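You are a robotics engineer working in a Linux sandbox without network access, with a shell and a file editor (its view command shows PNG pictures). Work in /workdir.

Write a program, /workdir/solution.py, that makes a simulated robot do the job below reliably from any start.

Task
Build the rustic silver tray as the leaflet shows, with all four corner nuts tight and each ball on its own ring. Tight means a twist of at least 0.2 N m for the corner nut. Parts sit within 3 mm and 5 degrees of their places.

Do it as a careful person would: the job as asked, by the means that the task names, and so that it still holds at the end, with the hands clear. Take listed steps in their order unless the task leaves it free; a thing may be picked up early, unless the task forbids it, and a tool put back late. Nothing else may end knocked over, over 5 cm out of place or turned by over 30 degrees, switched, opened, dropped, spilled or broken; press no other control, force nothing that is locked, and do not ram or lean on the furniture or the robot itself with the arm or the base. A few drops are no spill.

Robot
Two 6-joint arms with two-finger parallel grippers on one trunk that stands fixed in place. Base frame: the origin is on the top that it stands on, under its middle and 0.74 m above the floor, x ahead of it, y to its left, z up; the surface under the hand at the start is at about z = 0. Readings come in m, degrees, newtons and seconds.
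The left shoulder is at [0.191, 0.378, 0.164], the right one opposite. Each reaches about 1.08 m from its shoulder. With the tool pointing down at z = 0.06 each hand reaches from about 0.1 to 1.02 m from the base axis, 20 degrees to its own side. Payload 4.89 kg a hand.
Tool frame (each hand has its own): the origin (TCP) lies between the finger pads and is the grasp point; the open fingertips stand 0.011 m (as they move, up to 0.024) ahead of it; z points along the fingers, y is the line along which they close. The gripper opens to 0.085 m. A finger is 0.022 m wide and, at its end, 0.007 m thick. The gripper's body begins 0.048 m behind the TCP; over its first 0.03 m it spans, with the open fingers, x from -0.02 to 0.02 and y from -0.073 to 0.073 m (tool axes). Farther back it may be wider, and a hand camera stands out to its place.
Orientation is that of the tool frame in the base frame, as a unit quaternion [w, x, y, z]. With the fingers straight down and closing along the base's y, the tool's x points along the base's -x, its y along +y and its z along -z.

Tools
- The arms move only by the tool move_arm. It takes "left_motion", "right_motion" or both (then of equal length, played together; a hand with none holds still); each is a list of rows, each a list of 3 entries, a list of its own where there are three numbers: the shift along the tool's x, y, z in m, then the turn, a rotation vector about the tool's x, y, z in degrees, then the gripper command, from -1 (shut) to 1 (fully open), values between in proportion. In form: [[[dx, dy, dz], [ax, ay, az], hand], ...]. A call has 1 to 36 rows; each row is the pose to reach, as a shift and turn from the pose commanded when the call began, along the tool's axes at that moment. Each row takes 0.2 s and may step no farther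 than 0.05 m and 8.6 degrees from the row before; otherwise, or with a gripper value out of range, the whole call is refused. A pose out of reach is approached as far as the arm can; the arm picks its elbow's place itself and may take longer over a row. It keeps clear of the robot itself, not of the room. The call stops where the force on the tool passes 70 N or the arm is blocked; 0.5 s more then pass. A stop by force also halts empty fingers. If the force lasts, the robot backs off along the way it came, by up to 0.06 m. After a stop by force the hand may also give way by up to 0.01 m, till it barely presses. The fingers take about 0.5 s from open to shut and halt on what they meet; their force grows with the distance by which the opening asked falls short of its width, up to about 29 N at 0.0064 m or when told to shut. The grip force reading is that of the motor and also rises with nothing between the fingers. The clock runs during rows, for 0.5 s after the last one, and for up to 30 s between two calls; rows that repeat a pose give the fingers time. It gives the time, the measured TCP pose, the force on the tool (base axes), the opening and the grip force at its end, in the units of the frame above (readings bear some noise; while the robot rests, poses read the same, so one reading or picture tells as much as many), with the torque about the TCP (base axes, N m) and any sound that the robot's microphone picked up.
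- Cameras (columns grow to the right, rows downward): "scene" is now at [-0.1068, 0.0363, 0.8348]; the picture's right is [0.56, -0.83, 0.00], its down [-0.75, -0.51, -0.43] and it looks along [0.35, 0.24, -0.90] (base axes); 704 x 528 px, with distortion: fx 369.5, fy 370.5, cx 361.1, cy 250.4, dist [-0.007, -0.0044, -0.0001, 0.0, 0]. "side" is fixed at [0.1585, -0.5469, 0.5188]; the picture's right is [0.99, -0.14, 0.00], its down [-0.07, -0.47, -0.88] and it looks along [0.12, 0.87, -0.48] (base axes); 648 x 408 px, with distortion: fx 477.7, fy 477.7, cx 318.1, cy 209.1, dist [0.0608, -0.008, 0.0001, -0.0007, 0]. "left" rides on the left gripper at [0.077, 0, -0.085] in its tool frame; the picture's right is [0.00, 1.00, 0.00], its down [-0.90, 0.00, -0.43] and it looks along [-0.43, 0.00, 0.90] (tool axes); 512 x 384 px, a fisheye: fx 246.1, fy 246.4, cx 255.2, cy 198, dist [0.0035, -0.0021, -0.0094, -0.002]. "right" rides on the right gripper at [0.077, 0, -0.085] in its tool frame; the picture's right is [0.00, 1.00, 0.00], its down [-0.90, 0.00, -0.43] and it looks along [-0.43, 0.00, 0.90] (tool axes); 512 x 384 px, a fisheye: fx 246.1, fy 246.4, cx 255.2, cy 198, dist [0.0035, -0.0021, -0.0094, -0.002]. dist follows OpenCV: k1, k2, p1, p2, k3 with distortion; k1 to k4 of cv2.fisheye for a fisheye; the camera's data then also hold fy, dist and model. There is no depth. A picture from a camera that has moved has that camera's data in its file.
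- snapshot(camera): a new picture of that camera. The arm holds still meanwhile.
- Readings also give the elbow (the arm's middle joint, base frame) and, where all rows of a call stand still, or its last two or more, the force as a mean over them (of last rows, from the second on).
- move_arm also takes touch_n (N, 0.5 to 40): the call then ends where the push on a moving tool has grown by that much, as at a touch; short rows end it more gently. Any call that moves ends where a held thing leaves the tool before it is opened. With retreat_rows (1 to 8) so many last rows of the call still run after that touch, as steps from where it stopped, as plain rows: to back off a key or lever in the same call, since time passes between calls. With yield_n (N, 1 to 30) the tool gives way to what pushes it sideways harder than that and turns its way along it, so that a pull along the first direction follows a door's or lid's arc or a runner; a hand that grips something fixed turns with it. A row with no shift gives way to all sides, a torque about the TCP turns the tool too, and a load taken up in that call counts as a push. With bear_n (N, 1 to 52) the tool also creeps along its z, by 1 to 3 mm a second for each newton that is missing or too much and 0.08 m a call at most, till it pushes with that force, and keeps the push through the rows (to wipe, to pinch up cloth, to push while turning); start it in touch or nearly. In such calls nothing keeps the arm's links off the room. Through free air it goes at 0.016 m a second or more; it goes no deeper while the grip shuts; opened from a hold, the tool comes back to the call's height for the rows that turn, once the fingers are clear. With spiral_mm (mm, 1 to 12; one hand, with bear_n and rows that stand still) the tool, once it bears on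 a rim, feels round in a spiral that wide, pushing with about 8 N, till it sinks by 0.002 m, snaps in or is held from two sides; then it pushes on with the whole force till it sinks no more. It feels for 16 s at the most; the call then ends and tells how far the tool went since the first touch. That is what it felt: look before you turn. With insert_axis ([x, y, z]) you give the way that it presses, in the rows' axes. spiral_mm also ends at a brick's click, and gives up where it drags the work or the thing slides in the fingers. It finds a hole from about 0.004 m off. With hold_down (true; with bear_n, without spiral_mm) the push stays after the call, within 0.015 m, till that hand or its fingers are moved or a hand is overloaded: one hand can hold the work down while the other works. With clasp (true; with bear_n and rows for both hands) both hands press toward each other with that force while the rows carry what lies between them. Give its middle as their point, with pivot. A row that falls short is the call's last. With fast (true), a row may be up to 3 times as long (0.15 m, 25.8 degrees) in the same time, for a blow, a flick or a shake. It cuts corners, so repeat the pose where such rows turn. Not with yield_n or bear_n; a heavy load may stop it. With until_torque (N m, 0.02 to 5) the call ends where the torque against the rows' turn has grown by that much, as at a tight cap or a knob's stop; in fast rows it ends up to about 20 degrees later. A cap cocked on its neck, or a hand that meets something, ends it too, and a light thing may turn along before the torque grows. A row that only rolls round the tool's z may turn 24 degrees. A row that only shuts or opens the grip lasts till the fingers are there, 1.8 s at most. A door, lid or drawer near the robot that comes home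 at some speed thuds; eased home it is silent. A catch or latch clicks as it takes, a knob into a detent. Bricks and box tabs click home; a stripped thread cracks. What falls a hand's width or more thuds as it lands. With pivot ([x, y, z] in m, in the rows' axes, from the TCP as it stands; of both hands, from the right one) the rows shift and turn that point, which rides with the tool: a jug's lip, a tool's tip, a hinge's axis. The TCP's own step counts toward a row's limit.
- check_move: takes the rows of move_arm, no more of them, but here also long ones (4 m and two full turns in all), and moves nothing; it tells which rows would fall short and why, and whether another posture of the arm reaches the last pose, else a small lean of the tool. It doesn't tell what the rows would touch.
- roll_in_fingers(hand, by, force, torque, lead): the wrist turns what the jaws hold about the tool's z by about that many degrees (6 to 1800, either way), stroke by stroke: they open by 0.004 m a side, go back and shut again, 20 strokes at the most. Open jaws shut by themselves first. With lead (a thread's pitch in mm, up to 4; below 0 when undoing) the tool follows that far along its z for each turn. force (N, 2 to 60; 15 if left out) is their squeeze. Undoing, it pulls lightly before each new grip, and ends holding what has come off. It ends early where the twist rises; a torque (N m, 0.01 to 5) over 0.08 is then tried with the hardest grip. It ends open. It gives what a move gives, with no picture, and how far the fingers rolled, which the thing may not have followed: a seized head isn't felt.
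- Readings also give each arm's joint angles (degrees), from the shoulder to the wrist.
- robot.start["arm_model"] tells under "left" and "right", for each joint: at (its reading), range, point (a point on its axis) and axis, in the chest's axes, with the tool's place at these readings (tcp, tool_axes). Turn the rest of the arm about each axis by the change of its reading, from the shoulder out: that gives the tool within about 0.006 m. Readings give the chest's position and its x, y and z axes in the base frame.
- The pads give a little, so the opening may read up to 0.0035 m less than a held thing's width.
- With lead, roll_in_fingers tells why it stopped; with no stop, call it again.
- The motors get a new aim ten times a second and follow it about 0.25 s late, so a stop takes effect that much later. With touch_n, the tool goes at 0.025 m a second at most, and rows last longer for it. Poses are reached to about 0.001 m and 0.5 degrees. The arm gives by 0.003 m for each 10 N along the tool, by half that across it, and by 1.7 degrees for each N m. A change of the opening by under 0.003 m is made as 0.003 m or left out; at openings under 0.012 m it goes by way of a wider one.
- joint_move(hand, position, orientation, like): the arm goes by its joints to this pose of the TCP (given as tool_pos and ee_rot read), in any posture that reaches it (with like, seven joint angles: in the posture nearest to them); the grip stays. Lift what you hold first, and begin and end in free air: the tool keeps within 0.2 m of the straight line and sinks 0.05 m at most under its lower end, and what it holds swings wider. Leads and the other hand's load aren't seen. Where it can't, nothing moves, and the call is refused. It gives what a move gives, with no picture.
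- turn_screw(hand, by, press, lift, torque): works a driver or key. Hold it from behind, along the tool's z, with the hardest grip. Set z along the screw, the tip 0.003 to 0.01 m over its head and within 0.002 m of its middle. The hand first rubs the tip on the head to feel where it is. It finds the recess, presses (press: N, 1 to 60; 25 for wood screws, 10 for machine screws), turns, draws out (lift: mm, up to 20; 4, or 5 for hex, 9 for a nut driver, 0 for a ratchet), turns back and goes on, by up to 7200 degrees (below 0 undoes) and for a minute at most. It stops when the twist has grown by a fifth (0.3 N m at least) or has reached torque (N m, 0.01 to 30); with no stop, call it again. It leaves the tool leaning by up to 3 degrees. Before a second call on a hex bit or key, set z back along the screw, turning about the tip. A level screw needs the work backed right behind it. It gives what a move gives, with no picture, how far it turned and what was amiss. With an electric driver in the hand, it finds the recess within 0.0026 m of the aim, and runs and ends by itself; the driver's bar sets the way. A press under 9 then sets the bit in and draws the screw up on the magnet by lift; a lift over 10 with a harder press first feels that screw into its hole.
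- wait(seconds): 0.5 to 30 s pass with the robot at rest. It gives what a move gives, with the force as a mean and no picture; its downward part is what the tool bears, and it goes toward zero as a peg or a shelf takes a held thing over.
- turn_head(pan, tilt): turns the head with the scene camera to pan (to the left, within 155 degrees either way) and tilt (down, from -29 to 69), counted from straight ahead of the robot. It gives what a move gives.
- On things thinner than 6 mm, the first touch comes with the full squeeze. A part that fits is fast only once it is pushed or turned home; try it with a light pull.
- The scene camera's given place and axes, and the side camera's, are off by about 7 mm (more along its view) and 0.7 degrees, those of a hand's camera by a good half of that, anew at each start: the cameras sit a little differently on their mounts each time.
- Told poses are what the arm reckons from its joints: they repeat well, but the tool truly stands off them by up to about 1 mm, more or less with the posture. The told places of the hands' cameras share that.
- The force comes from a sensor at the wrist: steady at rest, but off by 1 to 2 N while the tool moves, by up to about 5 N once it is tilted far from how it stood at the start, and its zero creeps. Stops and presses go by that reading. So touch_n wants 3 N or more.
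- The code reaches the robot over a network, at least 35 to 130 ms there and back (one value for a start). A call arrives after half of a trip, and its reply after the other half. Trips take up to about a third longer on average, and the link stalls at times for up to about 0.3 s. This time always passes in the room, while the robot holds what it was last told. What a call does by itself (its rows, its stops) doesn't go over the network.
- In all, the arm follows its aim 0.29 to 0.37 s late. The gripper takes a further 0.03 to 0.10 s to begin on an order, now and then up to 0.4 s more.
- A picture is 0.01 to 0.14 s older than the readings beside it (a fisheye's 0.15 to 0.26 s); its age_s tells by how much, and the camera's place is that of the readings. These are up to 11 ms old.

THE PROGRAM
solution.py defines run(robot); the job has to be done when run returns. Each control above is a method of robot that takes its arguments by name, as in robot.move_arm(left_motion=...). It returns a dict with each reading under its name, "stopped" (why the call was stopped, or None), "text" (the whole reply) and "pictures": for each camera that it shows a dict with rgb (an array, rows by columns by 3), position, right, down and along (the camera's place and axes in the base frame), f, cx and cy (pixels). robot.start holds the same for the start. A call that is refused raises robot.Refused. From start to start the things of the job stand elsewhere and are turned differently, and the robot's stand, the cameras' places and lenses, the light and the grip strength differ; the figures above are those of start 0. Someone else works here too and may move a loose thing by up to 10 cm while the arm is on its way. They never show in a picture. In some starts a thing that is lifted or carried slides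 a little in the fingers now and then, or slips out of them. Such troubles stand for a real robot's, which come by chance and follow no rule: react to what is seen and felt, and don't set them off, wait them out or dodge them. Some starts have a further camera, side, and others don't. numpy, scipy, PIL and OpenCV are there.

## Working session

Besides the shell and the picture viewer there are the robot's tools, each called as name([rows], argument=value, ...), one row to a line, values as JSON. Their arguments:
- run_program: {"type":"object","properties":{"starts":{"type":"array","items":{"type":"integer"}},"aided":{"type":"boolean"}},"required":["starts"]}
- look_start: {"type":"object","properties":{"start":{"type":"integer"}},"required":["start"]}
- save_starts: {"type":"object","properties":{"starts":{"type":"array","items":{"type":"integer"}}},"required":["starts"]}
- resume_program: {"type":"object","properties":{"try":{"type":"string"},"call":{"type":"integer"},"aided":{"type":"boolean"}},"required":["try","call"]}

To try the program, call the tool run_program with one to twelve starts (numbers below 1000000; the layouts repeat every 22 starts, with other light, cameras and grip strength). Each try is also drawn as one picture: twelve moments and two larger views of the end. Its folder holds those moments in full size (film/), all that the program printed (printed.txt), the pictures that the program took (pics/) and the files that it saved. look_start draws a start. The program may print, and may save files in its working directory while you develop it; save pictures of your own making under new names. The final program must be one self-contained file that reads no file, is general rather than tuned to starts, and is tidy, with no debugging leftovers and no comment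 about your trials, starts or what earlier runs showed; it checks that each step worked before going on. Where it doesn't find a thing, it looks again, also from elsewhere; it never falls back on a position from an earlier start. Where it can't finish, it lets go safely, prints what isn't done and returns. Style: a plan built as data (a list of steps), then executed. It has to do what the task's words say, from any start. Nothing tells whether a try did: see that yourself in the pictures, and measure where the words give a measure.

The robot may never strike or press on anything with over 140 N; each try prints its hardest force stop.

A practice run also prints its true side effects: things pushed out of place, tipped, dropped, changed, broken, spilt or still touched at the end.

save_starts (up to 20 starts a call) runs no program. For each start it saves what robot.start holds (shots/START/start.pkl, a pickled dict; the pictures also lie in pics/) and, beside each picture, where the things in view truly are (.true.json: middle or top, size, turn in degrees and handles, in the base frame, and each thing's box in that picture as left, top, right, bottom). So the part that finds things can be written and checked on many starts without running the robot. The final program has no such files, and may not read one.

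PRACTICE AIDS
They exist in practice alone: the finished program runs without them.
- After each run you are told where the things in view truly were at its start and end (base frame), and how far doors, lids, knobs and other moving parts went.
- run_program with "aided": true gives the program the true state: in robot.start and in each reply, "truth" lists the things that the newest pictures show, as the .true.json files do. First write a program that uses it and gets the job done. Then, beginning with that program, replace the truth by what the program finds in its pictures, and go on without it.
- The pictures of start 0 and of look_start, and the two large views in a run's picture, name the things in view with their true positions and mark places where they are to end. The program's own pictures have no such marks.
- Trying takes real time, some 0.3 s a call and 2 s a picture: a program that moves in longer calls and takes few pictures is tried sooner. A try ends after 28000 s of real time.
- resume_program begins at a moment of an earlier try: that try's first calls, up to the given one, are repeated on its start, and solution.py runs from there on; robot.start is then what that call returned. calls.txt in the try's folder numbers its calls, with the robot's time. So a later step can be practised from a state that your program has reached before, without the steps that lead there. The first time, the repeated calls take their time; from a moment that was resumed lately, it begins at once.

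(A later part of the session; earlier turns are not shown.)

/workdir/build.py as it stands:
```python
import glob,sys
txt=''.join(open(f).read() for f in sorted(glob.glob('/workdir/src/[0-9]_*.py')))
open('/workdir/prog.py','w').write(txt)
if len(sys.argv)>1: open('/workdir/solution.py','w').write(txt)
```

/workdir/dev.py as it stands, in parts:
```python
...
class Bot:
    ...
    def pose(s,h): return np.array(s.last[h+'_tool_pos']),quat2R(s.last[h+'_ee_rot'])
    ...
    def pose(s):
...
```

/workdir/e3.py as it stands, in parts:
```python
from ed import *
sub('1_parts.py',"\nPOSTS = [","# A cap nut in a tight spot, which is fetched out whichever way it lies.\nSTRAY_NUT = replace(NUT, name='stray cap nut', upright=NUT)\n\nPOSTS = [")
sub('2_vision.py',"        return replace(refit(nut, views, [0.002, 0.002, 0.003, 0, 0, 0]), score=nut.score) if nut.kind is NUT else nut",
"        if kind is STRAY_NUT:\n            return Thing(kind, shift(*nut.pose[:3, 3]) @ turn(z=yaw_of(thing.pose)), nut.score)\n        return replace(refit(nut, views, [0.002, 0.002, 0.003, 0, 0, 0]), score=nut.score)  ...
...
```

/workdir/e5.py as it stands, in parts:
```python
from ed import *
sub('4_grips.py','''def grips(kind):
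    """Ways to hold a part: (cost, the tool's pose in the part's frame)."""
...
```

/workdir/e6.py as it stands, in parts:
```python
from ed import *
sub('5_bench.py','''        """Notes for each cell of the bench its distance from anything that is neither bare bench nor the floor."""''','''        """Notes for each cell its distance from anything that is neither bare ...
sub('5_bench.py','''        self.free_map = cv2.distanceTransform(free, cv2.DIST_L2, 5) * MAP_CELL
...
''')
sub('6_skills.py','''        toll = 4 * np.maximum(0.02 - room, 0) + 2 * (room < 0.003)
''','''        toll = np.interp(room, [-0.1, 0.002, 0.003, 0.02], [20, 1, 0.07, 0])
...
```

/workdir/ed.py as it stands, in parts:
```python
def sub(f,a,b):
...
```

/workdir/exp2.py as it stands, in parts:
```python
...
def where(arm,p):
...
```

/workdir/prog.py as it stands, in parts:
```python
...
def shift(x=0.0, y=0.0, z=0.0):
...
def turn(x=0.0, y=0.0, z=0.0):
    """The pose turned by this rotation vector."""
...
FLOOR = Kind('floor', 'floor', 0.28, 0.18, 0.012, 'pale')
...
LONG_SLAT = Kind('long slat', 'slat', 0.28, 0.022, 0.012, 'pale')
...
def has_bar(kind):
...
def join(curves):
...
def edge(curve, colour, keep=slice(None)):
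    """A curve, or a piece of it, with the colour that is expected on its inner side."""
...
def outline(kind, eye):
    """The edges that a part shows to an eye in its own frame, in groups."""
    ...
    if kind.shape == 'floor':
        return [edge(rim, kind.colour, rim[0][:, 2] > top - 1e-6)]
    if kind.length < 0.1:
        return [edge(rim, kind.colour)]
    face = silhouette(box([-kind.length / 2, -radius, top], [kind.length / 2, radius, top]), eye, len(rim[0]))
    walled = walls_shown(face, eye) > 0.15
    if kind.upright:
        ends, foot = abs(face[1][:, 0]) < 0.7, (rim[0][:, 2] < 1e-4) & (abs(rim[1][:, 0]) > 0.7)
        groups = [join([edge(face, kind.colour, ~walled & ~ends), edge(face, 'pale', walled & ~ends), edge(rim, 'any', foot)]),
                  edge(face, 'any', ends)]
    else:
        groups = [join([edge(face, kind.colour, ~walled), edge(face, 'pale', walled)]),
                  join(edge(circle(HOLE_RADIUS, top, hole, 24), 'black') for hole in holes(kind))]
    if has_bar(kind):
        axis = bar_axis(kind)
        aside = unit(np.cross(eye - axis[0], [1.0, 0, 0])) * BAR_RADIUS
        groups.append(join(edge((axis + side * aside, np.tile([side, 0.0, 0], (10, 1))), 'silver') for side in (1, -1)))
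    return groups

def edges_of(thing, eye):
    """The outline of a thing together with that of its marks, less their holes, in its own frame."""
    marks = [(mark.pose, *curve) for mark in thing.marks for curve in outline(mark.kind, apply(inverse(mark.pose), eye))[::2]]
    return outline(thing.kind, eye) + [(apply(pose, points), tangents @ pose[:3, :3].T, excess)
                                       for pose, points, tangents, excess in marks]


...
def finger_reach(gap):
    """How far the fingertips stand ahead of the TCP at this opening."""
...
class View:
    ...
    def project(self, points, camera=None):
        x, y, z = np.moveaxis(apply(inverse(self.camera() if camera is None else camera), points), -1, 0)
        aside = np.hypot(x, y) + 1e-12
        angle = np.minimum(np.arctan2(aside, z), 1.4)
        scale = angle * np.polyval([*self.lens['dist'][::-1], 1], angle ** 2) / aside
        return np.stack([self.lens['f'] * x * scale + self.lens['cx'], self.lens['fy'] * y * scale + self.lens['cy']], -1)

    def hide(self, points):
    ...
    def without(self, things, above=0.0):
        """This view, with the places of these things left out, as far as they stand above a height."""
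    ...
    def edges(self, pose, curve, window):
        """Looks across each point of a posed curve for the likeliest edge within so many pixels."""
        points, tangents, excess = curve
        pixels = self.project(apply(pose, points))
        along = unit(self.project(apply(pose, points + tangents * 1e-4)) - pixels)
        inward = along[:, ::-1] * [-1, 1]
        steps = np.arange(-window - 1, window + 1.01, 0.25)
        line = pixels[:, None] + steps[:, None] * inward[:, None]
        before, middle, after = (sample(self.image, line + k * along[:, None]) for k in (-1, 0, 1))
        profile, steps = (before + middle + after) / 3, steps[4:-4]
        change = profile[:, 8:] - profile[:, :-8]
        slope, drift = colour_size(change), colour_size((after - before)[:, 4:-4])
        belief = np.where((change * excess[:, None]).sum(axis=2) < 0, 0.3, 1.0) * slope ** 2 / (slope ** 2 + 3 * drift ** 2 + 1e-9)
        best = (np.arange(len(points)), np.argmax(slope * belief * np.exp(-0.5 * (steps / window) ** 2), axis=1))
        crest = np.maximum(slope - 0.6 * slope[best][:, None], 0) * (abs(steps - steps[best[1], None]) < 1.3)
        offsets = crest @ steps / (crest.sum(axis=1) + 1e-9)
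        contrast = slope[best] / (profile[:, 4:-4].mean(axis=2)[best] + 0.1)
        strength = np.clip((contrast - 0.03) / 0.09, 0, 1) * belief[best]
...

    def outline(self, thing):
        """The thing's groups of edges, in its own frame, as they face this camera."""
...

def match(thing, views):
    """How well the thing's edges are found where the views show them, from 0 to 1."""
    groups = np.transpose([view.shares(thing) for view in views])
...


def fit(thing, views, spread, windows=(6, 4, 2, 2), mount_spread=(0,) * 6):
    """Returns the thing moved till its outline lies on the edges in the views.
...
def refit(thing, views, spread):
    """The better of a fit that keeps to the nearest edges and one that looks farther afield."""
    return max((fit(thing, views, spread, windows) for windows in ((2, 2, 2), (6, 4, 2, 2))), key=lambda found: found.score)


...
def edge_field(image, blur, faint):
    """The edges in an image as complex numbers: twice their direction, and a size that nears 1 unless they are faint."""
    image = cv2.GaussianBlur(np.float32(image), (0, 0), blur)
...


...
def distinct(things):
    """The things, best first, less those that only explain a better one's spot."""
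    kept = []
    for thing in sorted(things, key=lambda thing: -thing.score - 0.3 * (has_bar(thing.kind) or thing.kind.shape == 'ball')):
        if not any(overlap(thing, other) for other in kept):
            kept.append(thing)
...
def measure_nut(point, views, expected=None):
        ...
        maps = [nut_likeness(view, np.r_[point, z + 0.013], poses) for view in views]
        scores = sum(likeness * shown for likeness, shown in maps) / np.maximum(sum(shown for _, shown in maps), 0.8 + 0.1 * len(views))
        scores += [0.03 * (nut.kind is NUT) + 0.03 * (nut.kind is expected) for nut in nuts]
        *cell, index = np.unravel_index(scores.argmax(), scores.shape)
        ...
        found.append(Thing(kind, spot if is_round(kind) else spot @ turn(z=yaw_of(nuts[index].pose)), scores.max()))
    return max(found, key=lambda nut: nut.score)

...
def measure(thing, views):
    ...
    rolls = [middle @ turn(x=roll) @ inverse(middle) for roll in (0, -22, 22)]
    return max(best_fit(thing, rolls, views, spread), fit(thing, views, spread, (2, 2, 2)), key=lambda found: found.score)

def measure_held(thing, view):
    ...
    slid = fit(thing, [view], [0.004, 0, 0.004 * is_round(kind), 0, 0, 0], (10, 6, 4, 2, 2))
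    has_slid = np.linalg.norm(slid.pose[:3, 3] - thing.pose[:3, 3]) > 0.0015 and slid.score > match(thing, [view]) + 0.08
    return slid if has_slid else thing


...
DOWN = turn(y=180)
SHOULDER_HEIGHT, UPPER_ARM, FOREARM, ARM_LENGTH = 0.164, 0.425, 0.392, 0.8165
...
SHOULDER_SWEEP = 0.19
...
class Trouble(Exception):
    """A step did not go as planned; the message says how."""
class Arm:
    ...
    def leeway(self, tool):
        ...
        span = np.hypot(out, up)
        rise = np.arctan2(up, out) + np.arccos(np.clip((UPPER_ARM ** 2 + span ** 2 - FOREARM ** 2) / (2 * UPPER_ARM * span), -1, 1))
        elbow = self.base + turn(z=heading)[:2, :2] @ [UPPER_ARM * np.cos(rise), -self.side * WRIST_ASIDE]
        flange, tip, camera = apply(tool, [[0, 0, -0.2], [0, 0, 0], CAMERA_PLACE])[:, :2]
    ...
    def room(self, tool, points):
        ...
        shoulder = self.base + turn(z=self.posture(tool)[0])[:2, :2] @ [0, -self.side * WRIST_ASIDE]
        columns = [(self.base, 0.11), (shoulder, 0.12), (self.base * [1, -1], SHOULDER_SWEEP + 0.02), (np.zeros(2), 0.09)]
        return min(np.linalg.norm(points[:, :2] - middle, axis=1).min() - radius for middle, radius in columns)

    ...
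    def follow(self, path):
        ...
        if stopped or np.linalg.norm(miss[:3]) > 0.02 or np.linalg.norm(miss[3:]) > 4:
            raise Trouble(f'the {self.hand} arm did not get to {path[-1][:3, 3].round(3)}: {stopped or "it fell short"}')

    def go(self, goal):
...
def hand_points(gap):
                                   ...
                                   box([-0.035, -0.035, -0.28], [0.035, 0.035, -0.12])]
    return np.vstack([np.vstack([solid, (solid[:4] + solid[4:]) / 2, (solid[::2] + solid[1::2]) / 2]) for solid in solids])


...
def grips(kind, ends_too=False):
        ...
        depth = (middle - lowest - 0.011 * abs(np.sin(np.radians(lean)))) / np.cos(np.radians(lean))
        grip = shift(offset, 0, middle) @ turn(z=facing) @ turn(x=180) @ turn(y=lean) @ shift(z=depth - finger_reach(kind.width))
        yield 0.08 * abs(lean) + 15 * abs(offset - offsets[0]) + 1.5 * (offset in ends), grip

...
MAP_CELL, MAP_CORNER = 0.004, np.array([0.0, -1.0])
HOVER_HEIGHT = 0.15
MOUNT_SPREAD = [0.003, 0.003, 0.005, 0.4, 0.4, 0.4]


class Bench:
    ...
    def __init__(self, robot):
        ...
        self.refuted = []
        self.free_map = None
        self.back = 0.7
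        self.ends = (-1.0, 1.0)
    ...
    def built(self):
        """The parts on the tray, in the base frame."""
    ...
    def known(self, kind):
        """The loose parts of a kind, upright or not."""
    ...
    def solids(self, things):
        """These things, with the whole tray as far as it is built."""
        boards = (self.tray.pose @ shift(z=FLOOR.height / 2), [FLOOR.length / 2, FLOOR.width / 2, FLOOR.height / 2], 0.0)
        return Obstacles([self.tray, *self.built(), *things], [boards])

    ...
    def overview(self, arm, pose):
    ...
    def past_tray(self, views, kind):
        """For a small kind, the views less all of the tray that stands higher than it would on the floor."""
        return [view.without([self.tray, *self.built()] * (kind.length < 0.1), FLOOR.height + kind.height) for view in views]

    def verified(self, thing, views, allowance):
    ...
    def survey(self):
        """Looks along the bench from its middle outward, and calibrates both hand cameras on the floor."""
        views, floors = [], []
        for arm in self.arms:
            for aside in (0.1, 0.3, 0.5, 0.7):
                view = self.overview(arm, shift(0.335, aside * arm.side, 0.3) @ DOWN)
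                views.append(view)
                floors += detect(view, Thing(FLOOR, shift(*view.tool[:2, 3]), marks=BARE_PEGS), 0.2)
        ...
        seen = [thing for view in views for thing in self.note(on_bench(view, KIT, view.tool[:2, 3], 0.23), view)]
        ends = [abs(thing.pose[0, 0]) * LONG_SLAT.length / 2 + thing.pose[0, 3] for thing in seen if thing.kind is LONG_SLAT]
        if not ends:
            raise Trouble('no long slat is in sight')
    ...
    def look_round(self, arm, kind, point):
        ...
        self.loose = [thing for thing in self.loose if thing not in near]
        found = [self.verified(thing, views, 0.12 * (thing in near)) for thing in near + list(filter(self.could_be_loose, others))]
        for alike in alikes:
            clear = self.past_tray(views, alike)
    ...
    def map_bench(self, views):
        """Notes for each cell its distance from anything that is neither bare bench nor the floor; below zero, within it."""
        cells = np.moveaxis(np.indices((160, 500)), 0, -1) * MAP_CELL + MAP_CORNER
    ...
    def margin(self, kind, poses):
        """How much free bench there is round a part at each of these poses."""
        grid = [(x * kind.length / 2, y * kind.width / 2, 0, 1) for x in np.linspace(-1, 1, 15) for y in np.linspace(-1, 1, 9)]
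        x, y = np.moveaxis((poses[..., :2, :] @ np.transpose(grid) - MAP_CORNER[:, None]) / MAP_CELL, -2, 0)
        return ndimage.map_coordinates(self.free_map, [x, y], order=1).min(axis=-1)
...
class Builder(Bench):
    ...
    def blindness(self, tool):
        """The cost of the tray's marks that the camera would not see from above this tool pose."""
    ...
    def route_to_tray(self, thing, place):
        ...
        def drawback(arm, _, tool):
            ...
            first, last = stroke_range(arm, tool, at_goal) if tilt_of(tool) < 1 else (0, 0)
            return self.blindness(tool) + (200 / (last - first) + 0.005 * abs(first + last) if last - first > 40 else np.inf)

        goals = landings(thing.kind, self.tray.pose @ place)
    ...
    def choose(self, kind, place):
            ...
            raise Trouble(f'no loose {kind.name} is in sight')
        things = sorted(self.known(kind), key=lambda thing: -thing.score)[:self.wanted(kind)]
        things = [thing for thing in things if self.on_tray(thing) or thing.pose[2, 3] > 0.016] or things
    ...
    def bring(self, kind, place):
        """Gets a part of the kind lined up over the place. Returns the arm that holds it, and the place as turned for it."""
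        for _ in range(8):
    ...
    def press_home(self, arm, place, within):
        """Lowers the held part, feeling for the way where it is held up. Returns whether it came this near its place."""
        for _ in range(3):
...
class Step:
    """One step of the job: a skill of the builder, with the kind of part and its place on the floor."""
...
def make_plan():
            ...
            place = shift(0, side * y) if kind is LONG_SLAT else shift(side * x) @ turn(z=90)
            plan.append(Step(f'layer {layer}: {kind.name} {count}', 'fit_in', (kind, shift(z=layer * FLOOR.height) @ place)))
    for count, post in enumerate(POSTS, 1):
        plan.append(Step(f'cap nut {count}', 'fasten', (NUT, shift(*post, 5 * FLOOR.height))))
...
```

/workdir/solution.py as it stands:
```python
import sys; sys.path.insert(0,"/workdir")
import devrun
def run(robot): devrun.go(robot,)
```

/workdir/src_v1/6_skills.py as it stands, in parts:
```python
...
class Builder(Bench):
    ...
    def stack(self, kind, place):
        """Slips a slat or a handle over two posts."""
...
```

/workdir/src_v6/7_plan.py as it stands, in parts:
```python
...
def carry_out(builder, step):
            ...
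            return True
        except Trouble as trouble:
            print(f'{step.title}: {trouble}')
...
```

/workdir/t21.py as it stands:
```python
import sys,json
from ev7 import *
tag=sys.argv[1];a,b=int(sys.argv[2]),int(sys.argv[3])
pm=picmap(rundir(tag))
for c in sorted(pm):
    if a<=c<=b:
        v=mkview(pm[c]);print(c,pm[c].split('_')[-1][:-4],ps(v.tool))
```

```bash
cd /workdir; python3 - <<'E'
from ed import *
P,V,A,G,B,S,L='1_parts.py','2_vision.py','3_arm.py','4_grips.py','5_bench.py','6_skills.py','7_plan.py'
sub(P,"""        groups = [join([edge(face, kind.colour, ~walled & ~ends), edge(face, 'pale', walled & ~ends), edge(rim, 'any', foot)]),
                  edge(face, 'any', ends)]
""","""        sides = [edge(face, kind.colour, ~walled & ~ends), edge(face, 'pale', walled & ~ends), edge(rim, 'any', foot)]
        groups = [join(sides), edge(face, 'any', ends)]
""")
sub(P,"for mark in thing.marks for curve in outline(","for mark in thing.marks\n             for curve in outline(")
sub(V,"""        return np.stack([self.lens['f'] * x * scale + self.lens['cx'], self.lens['fy'] * y * scale + self.lens['cy']], -1)
""","""        lens = self.lens
        return np.stack([lens['f'] * x * scale + lens['cx'], lens['fy'] * y * scale + lens['cy']], -1)
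""")
sub(V,"""        belief = np.where((change * excess[:, None]).sum(axis=2) < 0, 0.3, 1.0) * slope ** 2 / (slope ** 2 + 3 * drift ** 2 + 1e-9)
""","""        polarity = np.where((change * excess[:, None]).sum(axis=2) < 0, 0.3, 1.0)
        belief = polarity * slope ** 2 / (slope ** 2 + 3 * drift ** 2 + 1e-9)
""")
sub(V,"""    return max((fit(thing, views, spread, windows) for windows in ((2, 2, 2), (6, 4, 2, 2))), key=lambda found: found.score)
""","""    return max((fit(thing, views, spread, windows) for windows in ((2, 2, 2), (6, 4, 2, 2))), key=score_of)
""")
sub(V,"""def match(thing, views):""","""def score_of(thing):
    return thing.score


def match(thing, views):""")
sub(V,"The edges in an image as complex numbers: twice their direction, and a size that nears 1 unless they are faint.","An image's edges as complex numbers: twice their direction, and a size that nears 1 unless they are faint.")
sub(V,"""    kept = []
    for thing in sorted(things, key=lambda thing: -thing.score - 0.3 * (has_bar(thing.kind) or thing.kind.shape == 'ball')):
""","""    def merit(thing):
        return thing.score + 0.3 * (has_bar(thing.kind) or thing.kind.shape == 'ball')

    kept = []
    for thing in sorted(things, key=merit, reverse=True):
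""")
sub(V,"""        scores = sum(likeness * shown for likeness, shown in maps) / np.maximum(sum(shown for _, shown in maps), 0.8 + 0.1 * len(views))
""","""        seen = np.maximum(sum(shown for _, shown in maps), 0.8 + 0.1 * len(views))
        scores = sum(likeness * shown for likeness, shown in maps) / seen
""")
sub(V,"fit(thing, views, spread, (2, 2, 2)), key=lambda found: found.score)","fit(thing, views, spread, (2, 2, 2)), key=score_of)")
sub(V,"max(found, key=lambda nut: nut.score)","max(found, key=score_of)")
sub(V,"""    has_slid = np.linalg.norm(slid.pose[:3, 3] - thing.pose[:3, 3]) > 0.0015 and slid.score > match(thing, [view]) + 0.08
    return slid if has_slid else thing
""","""    way = np.linalg.norm(slid.pose[:3, 3] - thing.pose[:3, 3])
    return slid if way > 0.0015 and slid.score > match(thing, [view]) + 0.08 else thing
""")
sub(A,"""        rise = np.arctan2(up, out) + np.arccos(np.clip((UPPER_ARM ** 2 + span ** 2 - FOREARM ** 2) / (2 * UPPER_ARM * span), -1, 1))
""","""        bend = np.arccos(np.clip((UPPER_ARM ** 2 + span ** 2 - FOREARM ** 2) / (2 * UPPER_ARM * span), -1, 1))
        rise = np.arctan2(up, out) + bend
""")
sub(A,"(shoulder, 0.12), (self.base * [1, -1], SHOULDER_SWEEP + 0.02), (np.zeros(2), 0.09)]","(shoulder, 0.12),\n                   (self.base * [1, -1], SHOULDER_SWEEP + 0.02), (np.zeros(2), 0.09)]")
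sub(A,"""            raise Trouble(f'the {self.hand} arm did not get to {path[-1][:3, 3].round(3)}: {stopped or "it fell short"}')
""","""            reason = stopped or 'it fell short'
            raise Trouble(f'the {self.hand} arm did not get to {path[-1][:3, 3].round(3)}: {reason}')
""")
sub(G,"""    return np.vstack([np.vstack([solid, (solid[:4] + solid[4:]) / 2, (solid[::2] + solid[1::2]) / 2]) for solid in solids])
""","""    return np.vstack([points for solid in solids
                      for points in (solid, (solid[:4] + solid[4:]) / 2, (solid[::2] + solid[1::2]) / 2)])
""")
sub(G,"""        grip = shift(offset, 0, middle) @ turn(z=facing) @ turn(x=180) @ turn(y=lean) @ shift(z=depth - finger_reach(kind.width))
""","""        pinch = shift(offset, 0, middle) @ turn(z=facing) @ turn(x=180) @ turn(y=lean)
        grip = pinch @ shift(z=depth - finger_reach(kind.width))
""")
sub(B,"""        boards = (self.tray.pose @ shift(z=FLOOR.height / 2), [FLOOR.length / 2, FLOOR.width / 2, FLOOR.height / 2], 0.0)
""","""        halves = [FLOOR.length / 2, FLOOR.width / 2, FLOOR.height / 2]
        boards = (self.tray.pose @ shift(z=FLOOR.height / 2), halves, 0.0)
""")
sub(B,"""        return [view.without([self.tray, *self.built()] * (kind.length < 0.1), FLOOR.height + kind.height) for view in views]
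""","""        hiding = [self.tray, *self.built()] if kind.length < 0.1 else []
        return [view.without(hiding, FLOOR.height + kind.height) for view in views]
""")
sub(B,"+ thing.pose[0, 3] for thing in seen if thing.kind is LONG_SLAT]","+ thing.pose[0, 3]\n                for thing in seen if thing.kind is LONG_SLAT]")
sub(B,"""(thing in near)) for thing in near + list(""","""(thing in near))
                 for thing in near + list(""")
sub(B,"Notes for each cell its distance from anything that is neither bare bench nor the floor; below zero, within it.","Notes each cell's distance from anything that is neither bare bench nor the floor; below zero, within it.")
sub(B,"0, 1) for x in np.linspace(-1, 1, 15)","0, 1)\n                for x in np.linspace(-1, 1, 15)")
sub(S,"""            return self.blindness(tool) + (200 / (last - first) + 0.005 * abs(first + last) if last - first > 40 else np.inf)
""","""            if last - first <= 40:
                return np.inf
            return self.blindness(tool) + 200 / (last - first) + 0.005 * abs(first + last)
""")
sub(S,"Gets a part of the kind lined up over the place. Returns the arm that holds it, and the place as turned for it.","Lines a part of the kind up over the place. Returns the arm that holds it, and the place as turned for it.")
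sub(S,"Lowers the held part, feeling for the way where it is held up. Returns whether it came this near its place.","Lowers the held part, feeling for the way if it is held up. Returns whether it came this near its place.")
sub(S,"sorted(self.known(kind), key=lambda thing: -thing.score)","sorted(self.known(kind), key=score_of, reverse=True)")
sub(L,"""            plan.append(Step(f'layer {layer}: {kind.name} {count}', 'fit_in', (kind, shift(z=layer * FLOOR.height) @ place)))
""","""            place = shift(z=layer * FLOOR.height) @ place
            plan.append(Step(f'layer {layer}: {kind.name} {count}', 'fit_in', (kind, place)))
""")
# survey from elsewhere when repeated
sub(B,"""HOVER_HEIGHT = 0.15
""","""HOVER_HEIGHT = 0.15
# How far ahead and how high the hands pass along the bench; each further survey takes the next.
OUTLOOKS = [(0.335, 0.3), (0.39, 0.3), (0.31, 0.25)]
""")
sub(B,"""        self.free_map = None
""","""        self.surveys = 0
        self.free_map = None
""")
sub(B,"""        views, floors = [], []
        for arm in self.arms:
            for aside in (0.1, 0.3, 0.5, 0.7):
                view = self.overview(arm, shift(0.335, aside * arm.side, 0.3) @ DOWN)
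""","""        ahead, height = OUTLOOKS[self.surveys % len(OUTLOOKS)]
        self.surveys += 1
        views, floors = [], []
        for arm in self.arms:
            for aside in (0.1, 0.3, 0.5, 0.7):
                view = self.overview(arm, shift(ahead, aside * arm.side, height) @ DOWN)
""")
E
python3 build.py; awk 'length>120{print FILENAME":"FNR": "$0}' src/*.py; python3 -c "import prog"; grep -n "^\s*#" prog.py
```

```text
17:# ---------------------------------------------------------------- poses
73:# ---------------------------------------------------------------- the parts of the kit
108:# A cap nut in a tight spot, which is fetched out whichever way it lies.
119:# Bounds on log brightness, log red/green and log green/blue, each relative to the bench's wood.
128:# The mix of red, green and blue in which a colour exceeds what usually lies round it.
344:# ---------------------------------------------------------------- the gripper's shape
361:# ---------------------------------------------------------------- seeing
764:# ---------------------------------------------------------------- the arms
985:# ---------------------------------------------------------------- choosing a grip
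1131:# ---------------------------------------------------------------- what is on the bench
1138:# How far ahead and how high the hands pass along the bench; each further survey takes the next.
1433:# ---------------------------------------------------------------- handling the parts
1978:# ---------------------------------------------------------------- the plan
```

```bash
cd /workdir; python3 - <<'E'
from ed import *
sub('7_plan.py',"except Trouble as trouble:","except (Trouble, ValueError) as trouble:")
E
echo "Bench.surveys=0" >> devrun.py; ./st.sh "stop=1,hook=lambda b:setattr(b,'surveys',1+int(robot.start['right_tool_pos'][1]>-0.15 and b.arms[0].readings['head pan, tilt'][0]>0))"
```

```text
(no output)
```

run_program(starts=[7,8])

```text
start 7: the program ran to its end; ended at 122 s after 38 calls; force stops 0; side effects: none; picture: runs/053_start7/film.png
truly, at the start (base frame, m): plank floor middle [0.247, 0.333, 0.035], turned -91.0 degrees; long slat middle [0.268, 0.53, 0.014], turned 0.0 degrees; long slat middle [0.268, 0.576, 0.014], turned 0.0 degrees; long slat middle [0.268, 0.622, 0.014], turned 0.0 degrees; long slat middle [0.268, 0.668, 0.014], turned 0.0 degrees; short slat middle [0.253, 0.714, 0.014], turned 0.0 degrees; short slat middle [0.315, 0.779, 0.014], turned 17.0 degrees; tray handle middle [0.253, 0.132, 0.03], turned 0.0 degrees; tray handle middle [0.253, 0.082, 0.03], turned 0.0 degrees; ball ring middle [0.185, 0.039, 0.016], turned 92.0 degrees; white plastered ball middle [0.158, -0.093, 0.033], turned -90.0 degrees; ball ring middle [0.2, -0.028, 0.016], turned 105.0 degrees; large silver ball middle [0.231, -0.093, 0.039], turned -90.0 degrees; ball ring middle [0.322, -0.029, 0.016], turned -90.0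 degrees; small silver ball middle [0.304, -0.093, 0.029], turned -90.0 degrees; ball ring middle [0.395, -0.029, 0.016], turned -90.0 degrees
truly, at the end (base frame, m): plank floor middle [0.247, 0.333, 0.035], turned -91.0 degrees; long slat middle [0.268, 0.53, 0.014], turned 0.0 degrees; long slat middle [0.268, 0.576, 0.014], turned 0.0 degrees; long slat middle [0.268, 0.622, 0.014], turned 0.0 degrees; long slat middle [0.268, 0.668, 0.014], turned 0.0 degrees; short slat middle [0.253, 0.714, 0.014], turned 0.0 degrees; short slat middle [0.315, 0.779, 0.014], turned 17.0 degrees; tray handle middle [0.253, 0.132, 0.03], turned 0.0 degrees; tray handle middle [0.253, 0.082, 0.03], turned 0.0 degrees; ball ring middle [0.185, 0.039, 0.016], turned 92.0 degrees; white plastered ball middle [0.158, -0.093, 0.033], turned -90.0 degrees; ball ring middle [0.2, -0.028, 0.016], turned 105.0 degrees; large silver ball middle [0.231, -0.093, 0.039], turned -90.0 degrees; ball ring middle [0.322, -0.029, 0.016], turned -90.0 degrees; small silver ball middle [0.304, -0.093, 0.029], turned -90.0 degrees; ball ring middle [0.395, -0.029, 0.016], turned -90.0 degrees
real 75

start 8: the program ran to its end; ended at 122 s after 40 calls; force stops 0; side effects: none; picture: runs/053_start8/film.png
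truly, at the start (base frame, m): plank floor middle [0.311, -0.226, 0.035], turned -163.0 degrees; long slat middle [0.368, -0.024, 0.014], turned 1.0 degrees; long slat middle [0.367, 0.022, 0.014], turned 1.0 degrees; long slat middle [0.366, 0.068, 0.014], turned 1.0 degrees; long slat middle [0.365, 0.114, 0.014], turned 1.0 degrees; short slat middle [0.349, 0.16, 0.014], turned 1.0 degrees; short slat middle [0.349, 0.206, 0.014], turned 1.0 degrees; tray handle middle [0.353, -0.418, 0.03], turned 0.0 degrees; tray handle middle [0.353, -0.468, 0.03], turned 0.0 degrees; ball ring middle [0.227, -0.559, 0.016], turned -90.0 degrees; white plastered ball middle [0.258, -0.643, 0.033], turned -90.0 degrees; ball ring middle [0.489, -0.472, 0.016], turned 83.0 degrees; large silver ball middle [0.331, -0.643, 0.039], turned -90.0 degrees; ball ring middle [0.422, -0.579, 0.016], turned -90.0 degrees; small silver ball middle [0.404, -0.643, 0.029], turned -90.0 degrees; ball ring middle [0.495, -0.579, 0.016], turned -90.0 degrees
truly, at the end (base frame, m): plank floor middle [0.311, -0.226, 0.035], turned -163.0 degrees; long slat middle [0.368, -0.024, 0.014], turned 1.0 degrees; long slat middle [0.367, 0.022, 0.014], turned 1.0 degrees; long slat middle [0.366, 0.068, 0.014], turned 1.0 degrees; long slat middle [0.365, 0.114, 0.014], turned 1.0 degrees; short slat middle [0.349, 0.16, 0.014], turned 1.0 degrees; short slat middle [0.349, 0.206, 0.014], turned 1.0 degrees; tray handle middle [0.353, -0.418, 0.03], turned 0.0 degrees; tray handle middle [0.353, -0.468, 0.03], turned 0.0 degrees; ball ring middle [0.227, -0.559, 0.016], turned -90.0 degrees; white plastered ball middle [0.258, -0.643, 0.033], turned -90.0 degrees; ball ring middle [0.489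, -0.472, 0.016], turned 83.0 degrees; large silver ball middle [0.331, -0.643, 0.039], turned -90.0 degrees; ball ring middle [0.422, -0.579, 0.016], turned -90.0 degrees; small silver ball middle [0.404, -0.643, 0.029], turned -90.0 degrees; ball ring middle [0.495, -0.579, 0.016], turned -90.0 degrees
real 69
```

```bash
cd /workdir; head -16 runs/053_start7/log.txt | cut -c1-220; head -16 runs/053_start8/log.txt | cut -c1-220; python3 t21.py 53.7 0 12;python3 t21.py 53.8 0 12; python3 build.py 1; cp solution.py final_a.py
```

```text
[0] == step 0 find the parts clock 0.0 real 0
[28] calib right [ 1.5   3.03  4.53 -0.04  0.12 -0.21] (246.4,333.0,0.0 y-90.66 t0.0) 0.93
[38] calib left [-0.26  0.4  -8.7   0.18 -0.31  0.27] (246.9,333.6,0.0 y-90.66 t0.0) 0.93
[38] survey back 0.420 [-0.51  0.95] (246.9,333.6,0.0 y-90.66 t0.0) 
   long slat: (268.3,530.3,8.9 y-0.04 t0.2)0.94 (268.3,622.3,8.7 y0.05 t0.0)0.94 (268.2,668.3,8.6 y-0.00 t0.1)0.93 (268.2,576.3,8.7 y0.19 t0.4)0.93
   short slat: (253.1,714.5,9.1 y0.09 t0.3)0.93 (314.7,779.5,9.0 y17.38 t0.0)0.84
   handle: (253.7,131.7,9.1 y0.18 t0.1)0.74 (253.1,82.1,8.1 y0.07 t0.2)0.73
   cap nut: (376.6,80.6,7.4 y-0.00 t0.0)0.64 (305.2,27.2,7.7 y-0.00 t0.0)0.60 (126.3,15.5,7.5 y-0.00 t0.0)0.55 (231.1,24.4,7.0 y-0.00 t0.0)0.45
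   ring: (322.4,-28.8,7.8 y-0.00 t0.0)0.87 (184.8,39.3,6.6 y-0.00 t0.0)0.82 (395.7,-28.7,7.7 y-0.00 t0.0)0.82 (200.3,-28.5,8.0 y-0.00 t0.0)0.80
   white ball: (157.9,-93.4,8.2 y-0.00 t0.0)0.98
   large silver ball: (231.4,-93.4,8.7 y-0.00 t0.0)0.95
   small silver ball: (305.2,-93.3,6.5 y-0.00 t0.0)0.94
   gold ball: (379.6,-93.1,6.2 y-0.00 t0.0)0.97
[38] ## done: find the parts
[0] == step 0 find the parts clock 0.0 real 0
[29] calib left [-0.02  3.59 -1.4  -0.26 -0.06 -0.18] (312.0,-225.3,0.0 y17.07 t0.0) 0.93
[40] calib right [ 4.6  -0.75  3.68 -0.06  0.06 -0.43] (310.7,-226.1,0.0 y16.96 t0.0) 0.92
[40] survey back 0.519 [-0.94  0.62] (310.7,-226.1,0.0 y16.96 t0.0) 
   long slat: (368.4,-23.7,8.7 y0.97 t0.2)0.94 (367.1,21.7,8.6 y1.00 t0.1)0.92 (366.4,67.5,9.0 y1.01 t0.0)0.91 (365.6,114.2,8.9 y0.99 t0.1)0.91
   short slat: (349.0,205.5,7.8 y1.12 t0.1)0.94 (349.9,159.7,8.2 y1.24 t0.1)0.94
   handle: (353.0,-468.7,8.5 y-0.41 t0.2)0.74 (352.5,-418.4,8.2 y0.05 t0.3)0.69
   cap nut: (426.1,-517.7,7.2 y-0.00 t0.0)0.60 (476.5,-523.6,7.2 y-0.00 t0.0)0.60 (330.3,-521.8,7.4 y-0.00 t0.0)0.59 (231.8,-508.2,7.4 y-0.00 t0.0)0.56
   ring: (421.9,-579.8,7.5 y-0.00 t0.0)0.81 (226.8,-559.3,7.2 y-0.00 t0.0)0.78 (495.2,-580.1,7.3 y-0.00 t0.0)0.74 (489.5,-472.7,7.2 y-0.00 t0.0)0.72
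   white ball: (257.6,-642.6,8.5 y-0.00 t0.0)0.98
   large silver ball: (331.1,-642.7,7.9 y-0.00 t0.0)0.94
   small silver ball: (405.0,-643.0,6.1 y-0.00 t0.0)0.87
   gold ball: (466.3,-671.2,6.0 y-0.00 t0.0)0.89
[40] ## done: find the parts
4 left (309.7,100.6,249.8 y-0.05 t0.2)
6 left (310.1,300.2,249.1 y0.05 t0.4)
8 left (310.0,500.8,249.9 y0.06 t0.0)
10 left (309.8,700.8,250.3 y0.13 t0.7)
3 left (390.5,99.9,299.4 y0.07 t0.2)
5 left (391.4,301.2,300.1 y-0.01 t0.5)
7 left (390.7,500.2,300.0 y-0.08 t0.0)
9 left (390.5,700.5,298.4 y-0.05 t0.9)
```

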